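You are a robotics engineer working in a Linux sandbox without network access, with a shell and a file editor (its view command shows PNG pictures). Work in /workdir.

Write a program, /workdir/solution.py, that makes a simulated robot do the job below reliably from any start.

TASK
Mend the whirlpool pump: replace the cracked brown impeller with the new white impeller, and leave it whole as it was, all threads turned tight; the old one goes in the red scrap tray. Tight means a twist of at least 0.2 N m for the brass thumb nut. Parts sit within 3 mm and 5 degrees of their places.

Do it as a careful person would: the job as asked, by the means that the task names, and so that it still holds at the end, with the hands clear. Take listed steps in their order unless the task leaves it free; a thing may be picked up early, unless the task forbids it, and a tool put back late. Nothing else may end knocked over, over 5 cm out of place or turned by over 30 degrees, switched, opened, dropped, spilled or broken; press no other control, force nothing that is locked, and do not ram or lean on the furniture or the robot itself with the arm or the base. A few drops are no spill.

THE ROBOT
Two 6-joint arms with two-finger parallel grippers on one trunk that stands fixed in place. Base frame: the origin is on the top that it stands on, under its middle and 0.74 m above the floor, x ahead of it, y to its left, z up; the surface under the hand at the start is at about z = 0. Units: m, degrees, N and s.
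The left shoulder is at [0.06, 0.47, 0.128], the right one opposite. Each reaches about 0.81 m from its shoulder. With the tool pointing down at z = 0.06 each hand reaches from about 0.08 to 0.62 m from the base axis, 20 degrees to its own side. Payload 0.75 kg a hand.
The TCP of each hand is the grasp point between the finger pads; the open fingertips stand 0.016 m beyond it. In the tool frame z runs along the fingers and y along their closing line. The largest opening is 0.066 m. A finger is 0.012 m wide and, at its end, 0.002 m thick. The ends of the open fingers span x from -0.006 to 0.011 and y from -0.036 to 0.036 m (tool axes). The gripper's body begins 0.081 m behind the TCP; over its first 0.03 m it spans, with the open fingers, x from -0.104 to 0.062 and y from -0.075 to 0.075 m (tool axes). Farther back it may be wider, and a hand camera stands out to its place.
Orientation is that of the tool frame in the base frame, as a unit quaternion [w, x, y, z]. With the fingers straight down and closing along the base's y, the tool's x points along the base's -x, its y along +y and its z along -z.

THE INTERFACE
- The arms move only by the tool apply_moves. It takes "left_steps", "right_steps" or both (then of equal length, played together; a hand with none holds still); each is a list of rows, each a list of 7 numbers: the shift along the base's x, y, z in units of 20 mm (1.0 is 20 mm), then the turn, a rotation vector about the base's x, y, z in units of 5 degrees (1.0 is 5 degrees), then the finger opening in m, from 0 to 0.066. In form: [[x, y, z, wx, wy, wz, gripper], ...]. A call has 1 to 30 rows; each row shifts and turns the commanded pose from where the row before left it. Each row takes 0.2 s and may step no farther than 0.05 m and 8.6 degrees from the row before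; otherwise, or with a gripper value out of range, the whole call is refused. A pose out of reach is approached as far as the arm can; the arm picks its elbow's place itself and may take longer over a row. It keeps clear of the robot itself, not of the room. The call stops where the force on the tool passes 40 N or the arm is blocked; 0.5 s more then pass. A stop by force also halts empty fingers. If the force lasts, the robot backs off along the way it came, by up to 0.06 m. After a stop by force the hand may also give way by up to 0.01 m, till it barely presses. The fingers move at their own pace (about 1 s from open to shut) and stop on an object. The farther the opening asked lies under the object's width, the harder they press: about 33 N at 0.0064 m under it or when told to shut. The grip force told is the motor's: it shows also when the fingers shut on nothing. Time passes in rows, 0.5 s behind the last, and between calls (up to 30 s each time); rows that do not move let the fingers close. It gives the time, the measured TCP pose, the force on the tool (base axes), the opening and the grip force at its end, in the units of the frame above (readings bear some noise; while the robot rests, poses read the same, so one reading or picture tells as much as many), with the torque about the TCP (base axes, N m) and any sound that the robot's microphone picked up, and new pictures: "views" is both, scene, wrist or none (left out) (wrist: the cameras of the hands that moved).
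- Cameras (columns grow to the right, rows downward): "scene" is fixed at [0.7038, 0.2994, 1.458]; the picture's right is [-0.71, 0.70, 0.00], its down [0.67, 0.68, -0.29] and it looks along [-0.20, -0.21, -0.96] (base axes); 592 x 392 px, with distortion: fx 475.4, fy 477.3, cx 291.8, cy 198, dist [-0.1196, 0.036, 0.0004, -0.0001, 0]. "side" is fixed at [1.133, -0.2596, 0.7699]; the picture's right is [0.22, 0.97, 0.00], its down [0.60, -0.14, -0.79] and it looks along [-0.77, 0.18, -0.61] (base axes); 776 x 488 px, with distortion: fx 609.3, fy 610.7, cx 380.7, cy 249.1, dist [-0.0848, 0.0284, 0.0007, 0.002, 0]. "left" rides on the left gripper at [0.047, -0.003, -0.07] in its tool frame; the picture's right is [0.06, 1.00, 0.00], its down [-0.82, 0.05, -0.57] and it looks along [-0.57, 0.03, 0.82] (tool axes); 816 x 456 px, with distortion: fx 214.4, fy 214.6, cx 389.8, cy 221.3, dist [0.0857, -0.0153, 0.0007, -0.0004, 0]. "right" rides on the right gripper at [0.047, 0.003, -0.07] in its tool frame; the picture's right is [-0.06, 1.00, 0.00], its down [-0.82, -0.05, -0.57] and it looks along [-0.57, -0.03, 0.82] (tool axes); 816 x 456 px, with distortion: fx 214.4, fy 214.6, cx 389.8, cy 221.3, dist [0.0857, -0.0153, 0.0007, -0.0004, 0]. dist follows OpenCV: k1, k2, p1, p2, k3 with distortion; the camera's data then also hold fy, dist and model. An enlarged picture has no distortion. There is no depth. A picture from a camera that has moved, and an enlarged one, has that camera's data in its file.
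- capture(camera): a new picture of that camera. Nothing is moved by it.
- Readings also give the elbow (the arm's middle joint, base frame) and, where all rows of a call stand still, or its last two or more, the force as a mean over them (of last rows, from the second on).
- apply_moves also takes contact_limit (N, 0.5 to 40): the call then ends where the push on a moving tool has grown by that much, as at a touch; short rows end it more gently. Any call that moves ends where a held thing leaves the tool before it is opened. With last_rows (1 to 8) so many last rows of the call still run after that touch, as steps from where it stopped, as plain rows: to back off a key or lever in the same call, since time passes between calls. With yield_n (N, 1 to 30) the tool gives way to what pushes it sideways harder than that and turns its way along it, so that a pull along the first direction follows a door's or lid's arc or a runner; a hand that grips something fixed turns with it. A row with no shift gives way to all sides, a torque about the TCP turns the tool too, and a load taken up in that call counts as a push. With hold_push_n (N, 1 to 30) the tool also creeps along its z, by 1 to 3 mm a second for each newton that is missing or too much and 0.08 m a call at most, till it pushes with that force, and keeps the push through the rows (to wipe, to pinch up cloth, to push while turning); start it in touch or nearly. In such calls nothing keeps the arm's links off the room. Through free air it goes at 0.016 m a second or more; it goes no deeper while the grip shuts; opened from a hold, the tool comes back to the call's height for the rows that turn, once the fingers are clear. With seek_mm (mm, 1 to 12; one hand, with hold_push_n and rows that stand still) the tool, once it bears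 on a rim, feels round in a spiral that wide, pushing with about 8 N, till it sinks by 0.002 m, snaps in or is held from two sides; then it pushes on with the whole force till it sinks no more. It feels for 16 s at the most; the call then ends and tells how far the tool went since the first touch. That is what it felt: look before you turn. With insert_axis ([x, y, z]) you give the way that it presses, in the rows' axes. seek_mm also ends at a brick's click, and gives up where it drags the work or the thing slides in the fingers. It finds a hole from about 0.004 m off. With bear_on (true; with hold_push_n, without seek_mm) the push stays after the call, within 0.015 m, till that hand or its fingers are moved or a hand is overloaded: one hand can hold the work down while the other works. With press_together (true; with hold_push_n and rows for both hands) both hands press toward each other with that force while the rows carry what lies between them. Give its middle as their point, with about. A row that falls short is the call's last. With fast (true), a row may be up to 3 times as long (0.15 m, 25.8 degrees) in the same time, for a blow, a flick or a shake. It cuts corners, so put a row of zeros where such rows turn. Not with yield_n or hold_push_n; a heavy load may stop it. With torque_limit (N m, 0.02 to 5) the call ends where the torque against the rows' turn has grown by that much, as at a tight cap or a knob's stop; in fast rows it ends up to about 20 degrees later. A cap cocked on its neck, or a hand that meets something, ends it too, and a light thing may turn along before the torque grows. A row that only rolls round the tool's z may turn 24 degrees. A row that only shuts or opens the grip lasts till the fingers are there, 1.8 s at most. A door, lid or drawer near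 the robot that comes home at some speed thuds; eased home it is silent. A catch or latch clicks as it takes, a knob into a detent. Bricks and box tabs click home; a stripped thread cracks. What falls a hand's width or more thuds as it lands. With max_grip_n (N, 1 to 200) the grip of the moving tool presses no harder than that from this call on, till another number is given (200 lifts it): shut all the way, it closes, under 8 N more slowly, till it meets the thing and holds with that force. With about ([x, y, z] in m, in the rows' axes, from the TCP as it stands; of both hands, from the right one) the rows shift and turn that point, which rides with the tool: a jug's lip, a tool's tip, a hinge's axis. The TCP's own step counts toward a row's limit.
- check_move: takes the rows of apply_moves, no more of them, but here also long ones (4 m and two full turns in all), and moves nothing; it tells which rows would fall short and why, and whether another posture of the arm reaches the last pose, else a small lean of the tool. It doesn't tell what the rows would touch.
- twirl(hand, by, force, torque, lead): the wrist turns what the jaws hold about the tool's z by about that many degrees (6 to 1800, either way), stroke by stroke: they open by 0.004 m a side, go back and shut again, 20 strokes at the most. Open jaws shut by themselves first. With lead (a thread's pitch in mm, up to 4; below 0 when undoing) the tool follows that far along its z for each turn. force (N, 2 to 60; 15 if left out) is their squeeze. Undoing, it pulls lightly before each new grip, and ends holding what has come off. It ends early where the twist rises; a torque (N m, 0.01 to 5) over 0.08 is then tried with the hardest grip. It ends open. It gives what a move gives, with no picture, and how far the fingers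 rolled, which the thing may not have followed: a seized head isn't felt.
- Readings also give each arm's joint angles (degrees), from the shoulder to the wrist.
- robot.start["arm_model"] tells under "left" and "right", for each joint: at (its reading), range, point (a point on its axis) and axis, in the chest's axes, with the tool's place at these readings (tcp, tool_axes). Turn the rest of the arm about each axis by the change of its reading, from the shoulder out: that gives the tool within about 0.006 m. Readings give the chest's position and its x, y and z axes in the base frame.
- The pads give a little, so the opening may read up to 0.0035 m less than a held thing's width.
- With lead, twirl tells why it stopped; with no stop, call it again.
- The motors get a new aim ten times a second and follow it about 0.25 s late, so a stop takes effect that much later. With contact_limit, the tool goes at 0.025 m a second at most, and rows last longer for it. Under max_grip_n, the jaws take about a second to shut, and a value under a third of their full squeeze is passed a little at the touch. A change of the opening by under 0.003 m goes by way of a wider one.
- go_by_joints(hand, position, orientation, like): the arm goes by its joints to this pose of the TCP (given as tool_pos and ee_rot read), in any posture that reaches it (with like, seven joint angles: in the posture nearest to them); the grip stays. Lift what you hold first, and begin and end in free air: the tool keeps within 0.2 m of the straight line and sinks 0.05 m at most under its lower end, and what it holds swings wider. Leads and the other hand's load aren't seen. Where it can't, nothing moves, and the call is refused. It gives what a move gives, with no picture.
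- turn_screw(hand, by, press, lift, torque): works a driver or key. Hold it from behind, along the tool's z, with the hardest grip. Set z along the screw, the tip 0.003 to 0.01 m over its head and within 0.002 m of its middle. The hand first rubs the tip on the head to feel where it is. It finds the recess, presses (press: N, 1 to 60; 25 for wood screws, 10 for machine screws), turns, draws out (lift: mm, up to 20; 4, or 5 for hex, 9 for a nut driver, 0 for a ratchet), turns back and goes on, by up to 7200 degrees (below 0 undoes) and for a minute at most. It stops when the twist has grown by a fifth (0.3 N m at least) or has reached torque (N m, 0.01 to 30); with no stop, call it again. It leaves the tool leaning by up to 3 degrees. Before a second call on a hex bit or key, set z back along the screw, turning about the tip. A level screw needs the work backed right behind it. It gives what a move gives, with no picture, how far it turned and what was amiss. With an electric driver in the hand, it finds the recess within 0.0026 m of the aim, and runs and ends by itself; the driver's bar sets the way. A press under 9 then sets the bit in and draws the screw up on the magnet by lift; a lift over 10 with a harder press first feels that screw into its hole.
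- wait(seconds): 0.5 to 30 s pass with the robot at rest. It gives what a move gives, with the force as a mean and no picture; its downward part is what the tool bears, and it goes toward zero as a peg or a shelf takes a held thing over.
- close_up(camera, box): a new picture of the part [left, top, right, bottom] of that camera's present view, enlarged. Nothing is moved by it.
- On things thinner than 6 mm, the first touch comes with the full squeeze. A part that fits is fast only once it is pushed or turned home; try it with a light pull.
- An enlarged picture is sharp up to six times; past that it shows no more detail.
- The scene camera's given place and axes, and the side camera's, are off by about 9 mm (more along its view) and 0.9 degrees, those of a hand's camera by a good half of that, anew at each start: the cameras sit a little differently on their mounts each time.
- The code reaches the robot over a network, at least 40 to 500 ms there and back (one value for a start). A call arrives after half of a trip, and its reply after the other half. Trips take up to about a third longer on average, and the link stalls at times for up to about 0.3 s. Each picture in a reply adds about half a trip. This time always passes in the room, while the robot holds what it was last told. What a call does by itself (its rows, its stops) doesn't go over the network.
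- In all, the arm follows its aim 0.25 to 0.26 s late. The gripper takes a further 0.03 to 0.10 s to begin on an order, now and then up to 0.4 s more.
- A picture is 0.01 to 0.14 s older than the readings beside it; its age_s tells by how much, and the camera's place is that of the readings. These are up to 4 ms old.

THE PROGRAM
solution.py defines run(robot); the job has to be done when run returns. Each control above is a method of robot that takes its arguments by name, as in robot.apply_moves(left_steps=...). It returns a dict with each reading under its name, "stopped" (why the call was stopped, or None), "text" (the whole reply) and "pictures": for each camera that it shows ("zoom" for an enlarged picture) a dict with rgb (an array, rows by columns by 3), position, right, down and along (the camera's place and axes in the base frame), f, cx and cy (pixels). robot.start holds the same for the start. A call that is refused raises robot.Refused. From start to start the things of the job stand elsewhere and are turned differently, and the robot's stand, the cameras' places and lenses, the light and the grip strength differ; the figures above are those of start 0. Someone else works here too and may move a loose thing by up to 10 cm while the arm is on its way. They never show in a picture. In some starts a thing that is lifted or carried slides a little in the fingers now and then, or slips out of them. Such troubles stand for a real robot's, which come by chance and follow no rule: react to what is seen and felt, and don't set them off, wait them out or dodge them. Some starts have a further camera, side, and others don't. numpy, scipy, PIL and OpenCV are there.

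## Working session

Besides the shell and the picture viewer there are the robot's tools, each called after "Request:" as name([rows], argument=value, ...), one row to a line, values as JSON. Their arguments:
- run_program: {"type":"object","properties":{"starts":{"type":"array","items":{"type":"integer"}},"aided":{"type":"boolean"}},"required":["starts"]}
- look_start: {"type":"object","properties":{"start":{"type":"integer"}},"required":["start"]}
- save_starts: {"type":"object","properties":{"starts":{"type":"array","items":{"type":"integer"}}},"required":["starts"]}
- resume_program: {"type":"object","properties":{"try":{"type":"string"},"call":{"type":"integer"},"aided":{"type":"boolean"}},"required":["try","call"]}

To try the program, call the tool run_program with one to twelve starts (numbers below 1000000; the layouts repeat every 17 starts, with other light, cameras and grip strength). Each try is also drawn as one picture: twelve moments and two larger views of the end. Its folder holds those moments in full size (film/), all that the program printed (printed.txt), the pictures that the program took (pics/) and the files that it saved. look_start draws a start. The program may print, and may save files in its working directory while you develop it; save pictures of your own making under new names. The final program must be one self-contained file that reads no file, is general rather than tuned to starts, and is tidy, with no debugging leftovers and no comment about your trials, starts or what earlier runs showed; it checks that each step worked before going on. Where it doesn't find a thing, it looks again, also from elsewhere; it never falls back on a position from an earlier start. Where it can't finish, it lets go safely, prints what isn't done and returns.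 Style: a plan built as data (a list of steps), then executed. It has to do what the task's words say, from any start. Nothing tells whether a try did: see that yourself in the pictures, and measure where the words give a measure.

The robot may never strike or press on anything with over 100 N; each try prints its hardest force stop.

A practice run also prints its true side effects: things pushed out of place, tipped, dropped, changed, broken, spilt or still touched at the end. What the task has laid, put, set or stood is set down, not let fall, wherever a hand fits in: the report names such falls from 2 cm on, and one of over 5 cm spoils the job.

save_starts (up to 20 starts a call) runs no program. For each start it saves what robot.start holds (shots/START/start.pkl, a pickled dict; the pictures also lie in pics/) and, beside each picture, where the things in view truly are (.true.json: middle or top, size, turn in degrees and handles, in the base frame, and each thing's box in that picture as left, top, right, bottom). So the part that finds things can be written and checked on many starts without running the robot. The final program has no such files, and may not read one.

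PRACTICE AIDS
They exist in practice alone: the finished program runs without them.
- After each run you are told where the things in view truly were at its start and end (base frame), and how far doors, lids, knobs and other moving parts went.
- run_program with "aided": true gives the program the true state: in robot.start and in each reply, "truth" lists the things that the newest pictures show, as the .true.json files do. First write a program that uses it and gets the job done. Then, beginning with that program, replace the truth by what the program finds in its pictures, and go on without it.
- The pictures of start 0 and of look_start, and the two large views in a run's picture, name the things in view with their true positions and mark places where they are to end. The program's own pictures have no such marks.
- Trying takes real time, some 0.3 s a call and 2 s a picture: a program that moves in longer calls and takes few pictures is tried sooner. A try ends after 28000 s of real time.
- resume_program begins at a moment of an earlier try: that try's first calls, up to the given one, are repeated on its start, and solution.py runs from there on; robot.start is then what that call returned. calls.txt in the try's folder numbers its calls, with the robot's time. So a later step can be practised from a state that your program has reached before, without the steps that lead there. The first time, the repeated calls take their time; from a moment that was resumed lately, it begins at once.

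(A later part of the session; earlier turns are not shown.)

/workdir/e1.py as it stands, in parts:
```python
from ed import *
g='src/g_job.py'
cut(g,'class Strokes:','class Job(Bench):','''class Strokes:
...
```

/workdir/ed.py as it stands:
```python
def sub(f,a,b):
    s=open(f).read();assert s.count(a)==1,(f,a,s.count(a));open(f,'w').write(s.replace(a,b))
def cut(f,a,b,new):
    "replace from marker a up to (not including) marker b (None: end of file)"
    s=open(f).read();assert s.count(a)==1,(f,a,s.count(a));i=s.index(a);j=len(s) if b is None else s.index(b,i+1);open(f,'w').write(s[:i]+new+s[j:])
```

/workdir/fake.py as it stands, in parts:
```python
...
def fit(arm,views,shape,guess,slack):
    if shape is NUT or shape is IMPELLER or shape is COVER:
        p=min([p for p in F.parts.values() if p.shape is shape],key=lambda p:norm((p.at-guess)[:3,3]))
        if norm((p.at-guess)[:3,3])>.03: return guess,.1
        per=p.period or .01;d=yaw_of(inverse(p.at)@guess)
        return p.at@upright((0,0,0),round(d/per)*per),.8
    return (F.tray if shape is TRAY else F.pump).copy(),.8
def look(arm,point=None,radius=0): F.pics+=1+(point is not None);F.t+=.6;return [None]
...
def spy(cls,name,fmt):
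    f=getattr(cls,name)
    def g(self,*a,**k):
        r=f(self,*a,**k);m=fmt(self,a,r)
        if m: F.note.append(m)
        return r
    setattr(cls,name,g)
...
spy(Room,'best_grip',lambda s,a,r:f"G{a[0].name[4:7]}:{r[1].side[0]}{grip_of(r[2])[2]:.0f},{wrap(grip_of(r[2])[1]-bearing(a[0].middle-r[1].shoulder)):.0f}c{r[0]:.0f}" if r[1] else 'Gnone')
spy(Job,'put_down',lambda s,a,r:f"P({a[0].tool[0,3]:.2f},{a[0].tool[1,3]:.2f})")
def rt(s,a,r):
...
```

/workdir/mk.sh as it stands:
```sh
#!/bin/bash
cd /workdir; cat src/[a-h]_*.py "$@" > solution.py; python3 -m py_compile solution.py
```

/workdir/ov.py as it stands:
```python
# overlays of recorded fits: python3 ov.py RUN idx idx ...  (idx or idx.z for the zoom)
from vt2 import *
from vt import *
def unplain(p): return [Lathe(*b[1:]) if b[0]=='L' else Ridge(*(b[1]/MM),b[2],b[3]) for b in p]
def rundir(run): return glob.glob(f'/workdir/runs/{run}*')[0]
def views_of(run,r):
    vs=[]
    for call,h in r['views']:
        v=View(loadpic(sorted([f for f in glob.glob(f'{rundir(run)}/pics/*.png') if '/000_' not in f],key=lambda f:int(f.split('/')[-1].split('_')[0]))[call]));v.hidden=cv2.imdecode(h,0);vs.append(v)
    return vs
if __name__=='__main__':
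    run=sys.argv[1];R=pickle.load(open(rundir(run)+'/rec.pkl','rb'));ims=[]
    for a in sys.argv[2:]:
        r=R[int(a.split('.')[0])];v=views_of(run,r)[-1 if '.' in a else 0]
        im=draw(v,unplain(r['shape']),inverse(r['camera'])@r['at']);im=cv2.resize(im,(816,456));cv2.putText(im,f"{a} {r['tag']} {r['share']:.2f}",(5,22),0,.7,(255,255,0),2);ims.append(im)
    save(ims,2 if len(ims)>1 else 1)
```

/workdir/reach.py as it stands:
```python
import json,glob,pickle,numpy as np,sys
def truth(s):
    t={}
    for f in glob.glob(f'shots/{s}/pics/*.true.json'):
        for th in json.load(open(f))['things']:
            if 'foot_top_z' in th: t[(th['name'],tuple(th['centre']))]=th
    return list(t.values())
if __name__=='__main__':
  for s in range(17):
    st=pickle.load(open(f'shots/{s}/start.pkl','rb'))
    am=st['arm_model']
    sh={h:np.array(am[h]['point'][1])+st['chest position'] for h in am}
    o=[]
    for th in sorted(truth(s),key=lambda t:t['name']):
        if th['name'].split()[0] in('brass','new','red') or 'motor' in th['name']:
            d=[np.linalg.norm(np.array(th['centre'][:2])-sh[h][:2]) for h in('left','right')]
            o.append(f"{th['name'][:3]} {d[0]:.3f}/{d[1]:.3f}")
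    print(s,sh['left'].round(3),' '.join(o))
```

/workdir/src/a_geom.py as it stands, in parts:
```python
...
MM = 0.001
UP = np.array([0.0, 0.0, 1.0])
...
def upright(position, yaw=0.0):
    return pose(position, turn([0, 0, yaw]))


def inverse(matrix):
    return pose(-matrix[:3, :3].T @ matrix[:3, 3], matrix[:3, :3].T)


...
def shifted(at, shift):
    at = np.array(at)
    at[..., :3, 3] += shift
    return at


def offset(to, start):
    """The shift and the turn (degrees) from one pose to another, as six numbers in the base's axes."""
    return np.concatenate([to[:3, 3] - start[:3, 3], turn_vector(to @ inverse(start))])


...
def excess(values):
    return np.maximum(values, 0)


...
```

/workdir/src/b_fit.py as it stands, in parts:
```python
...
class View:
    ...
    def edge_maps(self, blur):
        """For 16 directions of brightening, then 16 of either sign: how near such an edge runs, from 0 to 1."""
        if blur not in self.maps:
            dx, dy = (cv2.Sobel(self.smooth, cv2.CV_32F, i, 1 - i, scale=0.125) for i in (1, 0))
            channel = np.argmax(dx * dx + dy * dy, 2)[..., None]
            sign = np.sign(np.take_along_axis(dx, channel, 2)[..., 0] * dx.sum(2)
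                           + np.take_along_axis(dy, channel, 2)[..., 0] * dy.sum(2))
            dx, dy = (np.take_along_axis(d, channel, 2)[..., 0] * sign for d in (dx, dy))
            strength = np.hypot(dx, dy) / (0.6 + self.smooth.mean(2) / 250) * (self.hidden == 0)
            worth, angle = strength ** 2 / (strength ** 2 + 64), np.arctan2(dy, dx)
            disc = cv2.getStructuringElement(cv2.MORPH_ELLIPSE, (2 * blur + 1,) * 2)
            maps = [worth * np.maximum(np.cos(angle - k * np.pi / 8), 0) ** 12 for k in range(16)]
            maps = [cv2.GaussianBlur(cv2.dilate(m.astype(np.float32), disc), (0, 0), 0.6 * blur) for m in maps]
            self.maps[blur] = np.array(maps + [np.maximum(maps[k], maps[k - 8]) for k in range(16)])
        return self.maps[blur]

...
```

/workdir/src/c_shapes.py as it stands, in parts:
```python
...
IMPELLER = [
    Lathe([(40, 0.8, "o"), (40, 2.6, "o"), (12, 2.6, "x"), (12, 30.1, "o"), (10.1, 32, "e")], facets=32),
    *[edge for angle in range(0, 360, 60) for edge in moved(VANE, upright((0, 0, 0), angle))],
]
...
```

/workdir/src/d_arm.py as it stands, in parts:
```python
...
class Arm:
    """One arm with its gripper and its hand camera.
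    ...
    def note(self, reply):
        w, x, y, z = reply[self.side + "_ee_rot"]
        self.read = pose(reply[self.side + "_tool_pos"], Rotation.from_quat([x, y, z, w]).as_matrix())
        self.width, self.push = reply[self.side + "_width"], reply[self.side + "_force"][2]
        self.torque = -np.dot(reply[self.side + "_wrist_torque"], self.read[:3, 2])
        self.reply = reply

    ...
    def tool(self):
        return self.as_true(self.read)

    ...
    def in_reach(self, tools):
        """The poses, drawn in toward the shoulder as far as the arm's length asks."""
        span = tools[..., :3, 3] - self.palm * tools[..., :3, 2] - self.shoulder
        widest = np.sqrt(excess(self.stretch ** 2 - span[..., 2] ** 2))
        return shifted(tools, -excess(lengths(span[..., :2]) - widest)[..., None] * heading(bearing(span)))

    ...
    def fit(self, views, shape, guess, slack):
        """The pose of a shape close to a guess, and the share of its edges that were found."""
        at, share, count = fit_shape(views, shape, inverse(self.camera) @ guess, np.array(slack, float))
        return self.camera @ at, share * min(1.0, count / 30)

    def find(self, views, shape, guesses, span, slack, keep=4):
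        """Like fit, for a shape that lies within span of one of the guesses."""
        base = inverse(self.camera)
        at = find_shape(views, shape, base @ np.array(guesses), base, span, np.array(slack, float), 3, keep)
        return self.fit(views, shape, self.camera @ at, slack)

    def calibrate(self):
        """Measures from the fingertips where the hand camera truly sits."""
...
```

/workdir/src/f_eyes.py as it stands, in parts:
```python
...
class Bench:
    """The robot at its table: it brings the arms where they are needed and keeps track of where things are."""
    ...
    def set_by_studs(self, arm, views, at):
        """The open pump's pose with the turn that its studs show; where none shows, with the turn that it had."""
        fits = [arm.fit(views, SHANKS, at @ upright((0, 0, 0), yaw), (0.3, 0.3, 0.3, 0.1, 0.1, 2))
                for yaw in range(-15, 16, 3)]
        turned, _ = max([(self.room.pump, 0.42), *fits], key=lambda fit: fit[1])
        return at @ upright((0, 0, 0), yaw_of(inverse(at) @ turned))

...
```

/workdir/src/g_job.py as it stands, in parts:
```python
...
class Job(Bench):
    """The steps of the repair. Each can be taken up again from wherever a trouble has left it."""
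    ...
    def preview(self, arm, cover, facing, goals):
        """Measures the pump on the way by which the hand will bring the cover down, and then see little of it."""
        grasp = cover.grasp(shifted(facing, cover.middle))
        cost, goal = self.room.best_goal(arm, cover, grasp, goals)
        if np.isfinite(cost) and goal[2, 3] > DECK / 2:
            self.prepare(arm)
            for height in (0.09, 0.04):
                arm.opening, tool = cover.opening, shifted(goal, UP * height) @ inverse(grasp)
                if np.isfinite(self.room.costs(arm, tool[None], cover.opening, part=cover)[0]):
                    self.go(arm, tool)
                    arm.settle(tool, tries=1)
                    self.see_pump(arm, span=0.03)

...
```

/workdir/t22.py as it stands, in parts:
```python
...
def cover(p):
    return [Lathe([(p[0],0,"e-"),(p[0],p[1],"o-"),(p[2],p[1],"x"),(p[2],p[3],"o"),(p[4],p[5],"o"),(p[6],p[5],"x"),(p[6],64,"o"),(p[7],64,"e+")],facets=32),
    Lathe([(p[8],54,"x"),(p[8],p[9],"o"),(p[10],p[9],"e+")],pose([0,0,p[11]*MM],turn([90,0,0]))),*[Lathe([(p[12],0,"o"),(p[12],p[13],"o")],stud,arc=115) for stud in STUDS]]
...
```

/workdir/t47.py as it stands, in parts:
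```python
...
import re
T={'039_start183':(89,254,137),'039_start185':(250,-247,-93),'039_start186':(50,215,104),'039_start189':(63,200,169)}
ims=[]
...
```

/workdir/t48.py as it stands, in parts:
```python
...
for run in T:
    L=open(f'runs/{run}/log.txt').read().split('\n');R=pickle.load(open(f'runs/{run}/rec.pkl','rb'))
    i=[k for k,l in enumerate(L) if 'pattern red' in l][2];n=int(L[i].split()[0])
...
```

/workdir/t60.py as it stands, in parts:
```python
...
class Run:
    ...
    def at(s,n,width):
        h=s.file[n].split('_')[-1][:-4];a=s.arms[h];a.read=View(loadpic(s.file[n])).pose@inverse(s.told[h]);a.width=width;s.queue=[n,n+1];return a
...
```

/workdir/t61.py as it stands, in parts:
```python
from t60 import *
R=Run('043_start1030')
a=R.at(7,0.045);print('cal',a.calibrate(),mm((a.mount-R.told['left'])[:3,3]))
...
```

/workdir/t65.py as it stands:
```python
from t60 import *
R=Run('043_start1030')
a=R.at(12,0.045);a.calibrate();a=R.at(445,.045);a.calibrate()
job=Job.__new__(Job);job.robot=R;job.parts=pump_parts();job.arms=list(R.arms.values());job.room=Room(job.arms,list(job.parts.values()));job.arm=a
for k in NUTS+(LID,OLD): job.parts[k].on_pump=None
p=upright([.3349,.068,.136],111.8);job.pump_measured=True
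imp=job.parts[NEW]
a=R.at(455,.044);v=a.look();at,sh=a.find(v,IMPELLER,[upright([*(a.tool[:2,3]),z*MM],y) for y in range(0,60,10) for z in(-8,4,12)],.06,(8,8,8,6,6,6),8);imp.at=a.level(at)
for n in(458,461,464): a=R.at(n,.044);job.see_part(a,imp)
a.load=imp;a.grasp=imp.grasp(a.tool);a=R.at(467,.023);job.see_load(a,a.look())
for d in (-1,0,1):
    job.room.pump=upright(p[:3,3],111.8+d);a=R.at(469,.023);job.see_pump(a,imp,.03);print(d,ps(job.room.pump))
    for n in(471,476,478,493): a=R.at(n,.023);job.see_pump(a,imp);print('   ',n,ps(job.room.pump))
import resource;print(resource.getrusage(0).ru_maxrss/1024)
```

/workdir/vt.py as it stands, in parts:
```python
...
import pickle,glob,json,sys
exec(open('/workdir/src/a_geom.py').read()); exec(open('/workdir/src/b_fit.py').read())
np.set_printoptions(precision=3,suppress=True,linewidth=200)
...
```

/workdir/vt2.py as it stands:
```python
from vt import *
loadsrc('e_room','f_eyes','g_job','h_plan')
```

View /workdir/pics/a.png

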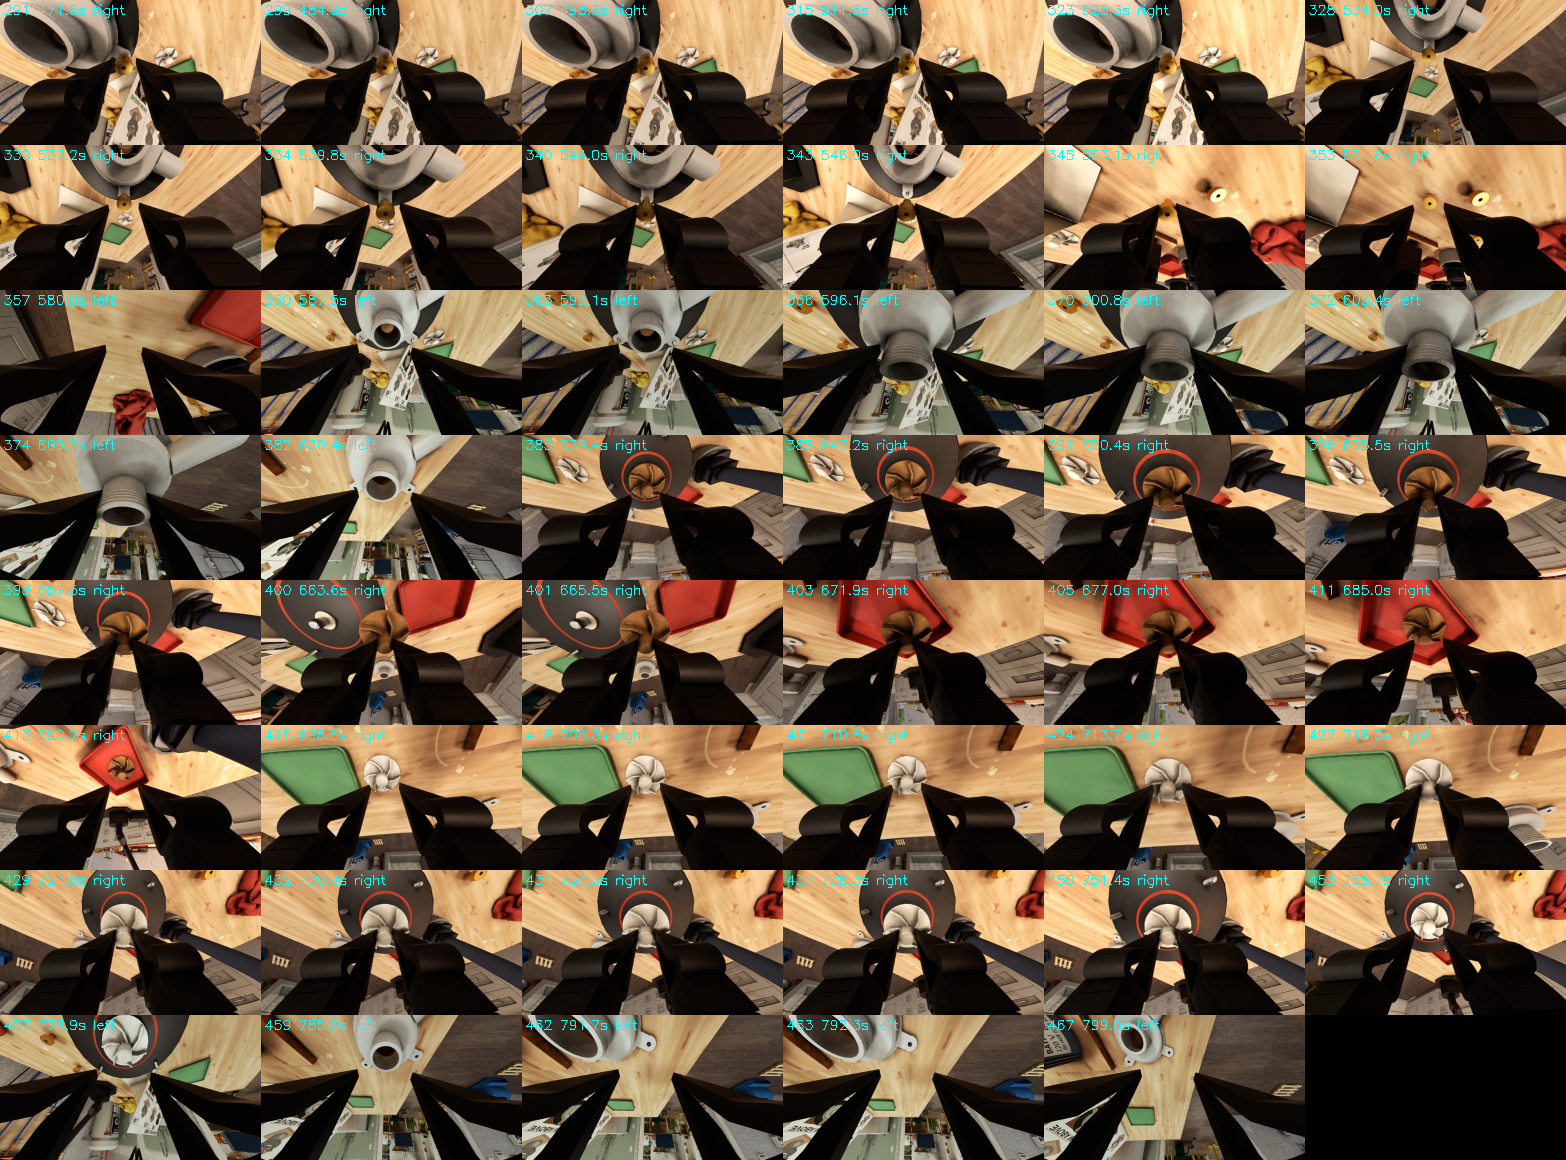

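```bash
cd /workdir && export OMP_NUM_THREADS=1 && python3 - <<'E'
from ed import *
sub('src/b_fit.py','''            maps = [worth * np.maximum(np.cos(angle - k * np.pi / 8), 0) ** 12 for k in range(16)]
            maps = [cv2.GaussianBlur(cv2.dilate(m.astype(np.float32), disc), (0, 0), 0.6 * blur) for m in maps]
            self.maps[blur] = np.array(maps + [np.maximum(maps[k], maps[k - 8]) for k in range(16)])
''','''            maps = self.maps[blur] = np.empty((32, *worth.shape), np.float32)
            for k in range(16):
                edges = worth * excess(np.cos(angle - k * np.pi / 8)) ** 12
                maps[k] = cv2.GaussianBlur(cv2.dilate(edges.astype(np.float32), disc), (0, 0), 0.6 * blur)
            maps[16:24] = maps[24:] = np.maximum(maps[:8], maps[8:16])
''')
E
python3 t65.py | tail -3
cat > t68.py <<'E'
# logged runs: the open pump's fits with the new shape (no vanes) and the studs' turn, against the recorded ones
from ov import *
for run in('039_start183','039_start185','039_start186','039_start189'):
    R=pickle.load(open(f'runs/{run}/rec.pkl','rb'))
    for i,r in enumerate(R):
        if not(r['tag'].startswith('pump') and len(r['shape'])>1 and r['shape'][1][0]=='L' and r['shape'][1][1][0][0]==55.3): continue
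        vs=views_of(run,r);a=Arm.__new__(Arm);a.read=r['camera'];a.twist=np.eye(3);a.mount=np.eye(4);a.shoulder=np.zeros(3)
        sh=[b for b in unplain(r['shape']) if isinstance(b,Lathe)];g=shifted(r['at'],[.004,-.005,.003]) if r['slack'][0]==8 else r['guess']
        if r['slack'][0]==8: at,s=a.find(vs,sh,[g@upright(UP*z*MM,y) for z in(-12,-4,4,12) for y in(-5,0,5)],.03,(8,8,8,3,3,3))
        else: at,s=a.fit(vs,sh,g,r['slack'])
        b=Bench.__new__(Bench);b.room=type('R',(),{'pump':r['at']@upright((0,0,0),7)});at2=b.set_by_studs(a,vs,at)
        print(run,i,r['tag'],r['slack'][0],f"{r['share']:.2f} -> {s:.2f}",(offset(at2,r['at'])*[1e3,1e3,1e3,1,1,1]).round(1),flush=True)
E
python3 t68.py
```

```text
    478 [339.1 61.1 135.7] y111.3 ax(0.0,0.0)
    493 [339.1 61.3 135.8] y111.2 ax(0.0,0.0)
403.46484375
039_start183 76 pump30 8 0.87 -> 0.87 [-0.   0.  -0.  -0.  -0.   0.9]
039_start183 81 pump5 4 0.96 -> 0.96 [ 0. -0.  0. -0.  0.  7.]
039_start183 92 pump5 8 0.86 -> 0.86 [-0.   0.  -0.  -0.1  0.   0. ]
039_start183 94 pump5 4 0.87 -> 0.87 [ 0.  0.  0.  0. -0.  0.]
039_start183 96 pump5 4 0.79 -> 0.79 [-0.  0. -0. -0. -0.  0.]
039_start183 97 pump30 4 0.79 -> 0.77 [-0.  0.  0. -0. -0. -0.]
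039_start183 99 pump30 8 0.80 -> 0.79 [-0.   0.   0.   0.1  0.   0.2]
039_start185 84 pump30 8 0.79 -> 0.80 [-0.  -0.  -0.2 -0.  -0.1  0.2]
039_start185 89 pump5 4 0.86 -> 0.86 [ 0.   0.   0.  -0.  -0.  -0.1]
039_start185 100 pump5 8 0.91 -> 0.91 [-0.  0. -0. -0. -0. -0.]
039_start185 102 pump5 4 0.92 -> 0.92 [ 0.  0.  0. -0. -0. -0.]
039_start185 104 pump5 4 0.93 -> 0.93 [ 0.  0.  0. -0. -0.  0.]
039_start185 105 pump30 4 0.83 -> 0.83 [ 0.   0.  -0.  -0.   0.1 -0. ]
039_start185 107 pump30 8 0.78 -> 0.77 [-0.1  0.  -0.   0.  -0.1 -0.1]
039_start186 77 pump30 8 0.77 -> 0.77 [ 0.  -0.1 -0.2  0.   0.1  0.1]
039_start186 82 pump5 4 0.85 -> 0.85 [ 0.  0.  0.  0.  0. -0.]
039_start186 93 pump5 8 0.87 -> 0.87 [-0.  0. -0. -0.  0. -0.]
039_start186 95 pump5 4 0.87 -> 0.87 [ 0.  -0.   0.  -0.  -0.  -0.1]
039_start186 97 pump5 4 0.84 -> 0.84 [ 0.   0.   0.   0.  -0.  -0.1]
039_start186 98 pump30 4 0.72 -> 0.71 [ 0.   0.  -0.1 -0.   0.  -0.1]
039_start186 100 pump30 8 0.74 -> 0.72 [ 0.1  0.   0.  -0.   0.1 -0.1]
039_start189 76 pump30 8 0.84 -> 0.82 [ 0.   0.  -0.3 -0.1  0.1  7. ]
039_start189 81 pump5 4 0.91 -> 0.91 [ 0.  0.  0.  0. -0.  7.]
039_start189 93 pump5 8 0.89 -> 0.89 [-0.  -0.  -0.   0.   0.  -0.1]
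039_start189 95 pump5 4 0.93 -> 0.93 [-0. -0.  0. -0.  0.  7.]
039_start189 97 pump5 4 0.93 -> 0.93 [ 0.  0. -0.  0. -0.  7.]
039_start189 99 pump5 4 0.91 -> 0.91 [ 0.  0.  0. -0.  0.  7.]
039_start189 100 pump30 4 0.80 -> 0.78 [ 0.   0.   0.  -0.   0.  -0.2]
039_start189 102 pump30 8 0.75 -> 0.72 [ 0.1  0.  -0.1 -0.1  0.1 -0.1]
```

```bash
cd /workdir && export OMP_NUM_THREADS=1 && sed -i 's/(F.tray if shape is TRAY else F.pump)/(F.tray if shape is TRAY else F.pump)/' fake.py && python3 - <<'E'
from ed import *
sub('fake.py',"spy(Job,'put_down'","""_pv=Job.preview
def pv(s,*a):
    n=F.pics;_pv(s,*a);F.note.append(f'PV{F.pics-n}')
Job.preview=pv
spy(Job,'put_down'""")
E
(python3 fake.py 0 1 2 3 4 5 6 7 8 > /tmp/f0 2>&1 & python3 fake.py 9 10 11 12 13 14 15 16 > /tmp/f1 2>&1; wait); cat /tmp/f0 /tmp/f1 | sed -E 's/ (T|G|P\()[^ ]+//g' | cut -c1-260
```

```text
0 1428s calls 618 pics 239 cpu 39 PV0 PV2 ['  the first nut is tight at 0.60 N m', '  the second nut is tight at 0.60 N m', '  the third nut is tight at 0.59 N m']
1 1375s calls 606 pics 243 cpu 33 PV0 PV2 ['  the first nut is tight at 0.60 N m', '  the second nut is tight at 0.60 N m', '  the third nut is tight at 0.58 N m']
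2 1411s calls 617 pics 241 cpu 36 gap4 gap2 PV0 PV2 ['  the first nut is tight at 0.60 N m', '  the second nut is tight at 0.60 N m', '  the third nut is tight at 0.60 N m']
3 1397s calls 618 pics 249 cpu 33 gap-8 gap3 PV0 PV2 ['  the first nut is tight at 0.60 N m', '  the second nut is tight at 0.60 N m', '  the third nut is tight at 0.60 N m']
4 1392s calls 614 pics 241 cpu 40 PV0 PV2 ['  the first nut is tight at 0.60 N m', '  the second nut is tight at 0.60 N m', '  the third nut is tight at 0.60 N m']
5 1648s calls 765 pics 261 cpu 38 strain@386l[0.43, 0.03, 0.22, -82.92, 16.84] strain@624l[0.44, 0.03, 0.23, -79.48, 18.83] PV0 PV2 strain@1313l[0.43, 0.03, 0.22, -16.25, 16.84] ['  the first nut is tight at 0.60 N m', '  the second nut is tight at 0.60 N m', 
6 1350s calls 602 pics 247 cpu 34 gap-4 gap-3 PV0 gap-1 gap4 gap-1 PV2 gap3 gap-2 ['  the first nut is tight at 0.60 N m', '  the second nut is tight at 0.60 N m', '  the third nut is tight at 0.60 N m']
7 1428s calls 632 pics 241 cpu 38 PV0 PV2 ['  the first nut is tight at 0.60 N m', '  the second nut is tight at 0.60 N m', '  the third nut is tight at 0.60 N m']
8 1381s calls 618 pics 248 cpu 33 strain@535r[0.36, -0.04, 0.24, -35.02, 0.0] PV0 PV1 ['  the first nut is tight at 0.60 N m', '  the second nut is tight at 0.60 N m', '  the third nut is tight at 0.58 N m']
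9 1380s calls 612 pics 242 cpu 41 PV0 PV1 ['  the first nut is tight at 0.60 N m', '  the second nut is tight at 0.60 N m', '  the third nut is tight at 0.60 N m']
10 1520s calls 685 pics 264 cpu 33 gap1 strain@578l[0.38, 0.02, 0.24, -103.35, 12.46] PV0 PV1 strain@1262l[0.38, 0.02, 0.22, -5.45, 9.92] ['  the first nut is tight at 0.60 N m', '  the second nut is tight at 0.60 N m', '  the third nut is tight at 0.56 N m']
11 1411s calls 624 pics 242 cpu 34 PV0 PV1 ['  the first nut is tight at 0.60 N m', '  the second nut is tight at 0.60 N m', '  the third nut is tight at 0.60 N m']
12 1415s calls 611 pics 239 cpu 36 PV0 PV2 ['  the first nut is tight at 0.60 N m', '  the second nut is tight at 0.60 N m', '  the third nut is tight at 0.60 N m']
13 1452s calls 631 pics 243 cpu 40 gap-3 PV0 PV2 ['  the first nut is tight at 0.60 N m', '  the second nut is tight at 0.60 N m', '  the third nut is tight at 0.60 N m']
14 1421s calls 623 pics 243 cpu 40 gap-3 gap-1 PV0 gap-3 PV2 gap-3 ['  the first nut is tight at 0.60 N m', '  the second nut is tight at 0.60 N m', '  the third nut is tight at 0.60 N m']
15 1482s calls 654 pics 247 cpu 39 PV0 PV2 ['  the first nut is tight at 0.60 N m', '  the second nut is tight at 0.60 N m', '  the third nut is tight at 0.60 N m']
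16 1398s calls 612 pics 247 cpu 38 PV0 PV2 ['  the first nut is tight at 0.60 N m', '  the second nut is tight at 0.60 N m', '  the third nut is tight at 0.60 N m']
```

```bash
cd /workdir && export OMP_NUM_THREADS=1 && python3 - <<'E'
from ed import *
sub('src/g_job.py','''arm.opening, tool = cover.opening, shifted(goal, UP * height) @ inverse(grasp)''','''arm.opening, tool = cover.opening, arm.in_reach(shifted(goal, UP * height) @ inverse(grasp))''')
E
cat > t69.py <<'E'
import tracemalloc,resource
from t60 import *
def rss(s): print(s,round(resource.getrusage(0).ru_maxrss/1024),round(tracemalloc.get_traced_memory()[1]/1e6));tracemalloc.reset_peak()
tracemalloc.start();rss('import');R=Run('043_start1030');rss('run')
a=R.at(12,0.045);a.calibrate();rss('cal');a=R.at(445,.045);a.calibrate();rss('cal')
a=R.at(455,.044);v=a.look();rss('look');v[0].edge_maps(3);rss('maps');at,sh=a.find(v,IMPELLER,[upright([*(a.tool[:2,3]),z*MM],y) for y in range(0,60,10) for z in(-8,4,12)],.06,(8,8,8,6,6,6),8);rss('find')
E
python3 t69.py; (python3 fake.py 8 9 > /tmp/f0 2>&1 & python3 fake.py 10 11 > /tmp/f1 2>&1; wait); cat /tmp/f0 /tmp/f1 | sed -E 's/ (T|G|P\()[^ ]+//g' | cut -c1-200
```

```text
import 83 0
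run 102 19
cal 179 94
cal 231 143
look 231 122
maps 231 137
find 392 290
8 1386s calls 620 pics 249 cpu 36 strain@535r[0.36, -0.04, 0.24, -35.02, 0.0] PV0 PV2 ['  the first nut is tight at 0.60 N m', '  the second nut is tight at 0.60 N m', '  the third nut is tight at 0.5
9 1385s calls 614 pics 243 cpu 45 PV0 PV2 ['  the first nut is tight at 0.60 N m', '  the second nut is tight at 0.60 N m', '  the third nut is tight at 0.60 N m']
10 1525s calls 687 pics 265 cpu 38 gap1 strain@578l[0.38, 0.02, 0.24, -103.35, 12.46] PV0 PV2 strain@1266l[0.38, 0.02, 0.22, -5.45, 9.92] ['  the first nut is tight at 0.60 N m', '  the second nut is 
11 1415s calls 626 pics 243 cpu 36 PV0 PV2 ['  the first nut is tight at 0.60 N m', '  the second nut is tight at 0.60 N m', '  the third nut is tight at 0.60 N m']
```

```bash
cd /workdir && ./mk.sh && cp -r src bak/src12 && md5sum solution.py && python3 -c "import ast;ast.parse(open('solution.py').read())" && awk 'length>120' solution.py | wc -l && diff -r bak/src11 src; df -h . | tail -1
```

```text
1c5d7dfd895cd7dadadf4dac2d255778  solution.py
0
diff -r bak/src11/b_fit.py src/b_fit.py
56,58c56,60
<             maps = [worth * np.maximum(np.cos(angle - k * np.pi / 8), 0) ** 12 for k in range(16)]
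<             maps = [cv2.GaussianBlur(cv2.dilate(m.astype(np.float32), disc), (0, 0), 0.6 * blur) for m in maps]
<             self.maps[blur] = np.array(maps + [np.maximum(maps[k], maps[k - 8]) for k in range(16)])
---
>             maps = self.maps[blur] = np.empty((32, *worth.shape), np.float32)
>             for k in range(16):
>                 edges = worth * excess(np.cos(angle - k * np.pi / 8)) ** 12
>                 maps[k] = cv2.GaussianBlur(cv2.dilate(edges.astype(np.float32), disc), (0, 0), 0.6 * blur)
>             maps[16:24] = maps[24:] = np.maximum(maps[:8], maps[8:16])
diff -r bak/src11/c_shapes.py src/c_shapes.py
20,24c20,21
< RIM = [
<     *FLANGE,
<     Lathe([(55.3, 0.5, "e-"), (51.45, 0.5, "e+")]),
< ]
< STUD = [Lathe([(3, 0, "e-"), (3, 19.9, "o-"), (1.9, 21, "o-")])]
---
> RIM = [*FLANGE, Lathe([(55.3, 0.5, "e-"), (51.45, 0.5, "e+")])]
> SHANKS = [Lathe([(3, 0, "e-"), (3, 19.9, "o-"), (1.9, 21, "o-")], stud) for stud in STUDS]
diff -r bak/src11/e_room.py src/e_room.py
95,97c95,97
<         drums = self.drums(part, arm.load)
<         gaps = outside(lengths(centres[..., None, :2] - drums[:, :2]) - drums[:, 2], centres[..., 2:] - drums[:, 3])
<         gaps = np.minimum(gaps.min(-1), lengths(np.cross(centres - MAST_FOOT, MAST_AXIS)) - MAST_RADIUS)
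---
>         gaps = lengths(np.cross(centres - MAST_FOOT, MAST_AXIS)) - MAST_RADIUS
>         for x, y, radius, top in self.drums(part, arm.load):
>             gaps = np.minimum(gaps, outside(lengths(centres[..., :2] - (x, y)) - radius, centres[..., 2] - top))
diff -r bak/src11/f_eyes.py src/f_eyes.py
85c85
<         """The pump with what is on it just now."""
---
>         """The pump with what is on it just now, but for an impeller's vanes, which don't tell the pump's turn."""
90,91c90,91
<                 shape += moved(part.shape, part.on_pump)
<         return shape + [body for stud in STUDS for body in moved(STUD, stud)]
---
>                 shape += [body.moved(part.on_pump) for body in part.shape if isinstance(body, Lathe)]
>         return shape + SHANKS
143a144,145
>         if self.parts[LID].on_pump is None:
>             at = self.set_by_studs(arm, views, at)
157a160,166
> 
>     def set_by_studs(self, arm, views, at):
>         """The open pump's pose with the turn that its studs show; where none shows, with the turn that it had."""
>         fits = [arm.fit(views, SHANKS, at @ upright((0, 0, 0), yaw), (0.3, 0.3, 0.3, 0.1, 0.1, 2))
>                 for yaw in range(-15, 16, 3)]
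>         turned, _ = max([(self.room.pump, 0.42), *fits], key=lambda fit: fit[1])
>         return at @ upright((0, 0, 0), yaw_of(inverse(at) @ turned))
diff -r bak/src11/g_job.py src/g_job.py
168c168
<         """Measures the pump from the pose in which the hand will bring the cover, and then see little of it."""
---
>         """Measures the pump on the way by which the hand will bring the cover down, and then see little of it."""
173,176c173,178
<             arm.opening, tool = cover.opening, shifted(goal, UP * 0.04) @ inverse(grasp)
<             self.go(arm, tool)
<             arm.settle(tool, tries=1)
<             self.see_pump(arm, span=0.03)
---
>             for height in (0.09, 0.04):
>                 arm.opening, tool = cover.opening, arm.in_reach(shifted(goal, UP * height) @ inverse(grasp))
>                 if np.isfinite(self.room.costs(arm, tool[None], cover.opening, part=cover)[0]):
>                     self.go(arm, tool)
>                     arm.settle(tool, tries=1)
>                     self.see_pump(arm, span=0.03)
260,261c262,263
<             miss = (self.see_pump(arm, part) - place)[:3, 3]
<             if norm(miss[:2]) < tolerance and abs(miss[2]) < 3 * MM:
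---
>             miss = offset(self.see_pump(arm, part), place)
>             if norm(miss[:2]) < tolerance and abs(miss[2]) < 3 * MM and (abs(miss[5]) < 2 or not part.period):
/dev/vda        252G  5.3G   76G   7% /
```

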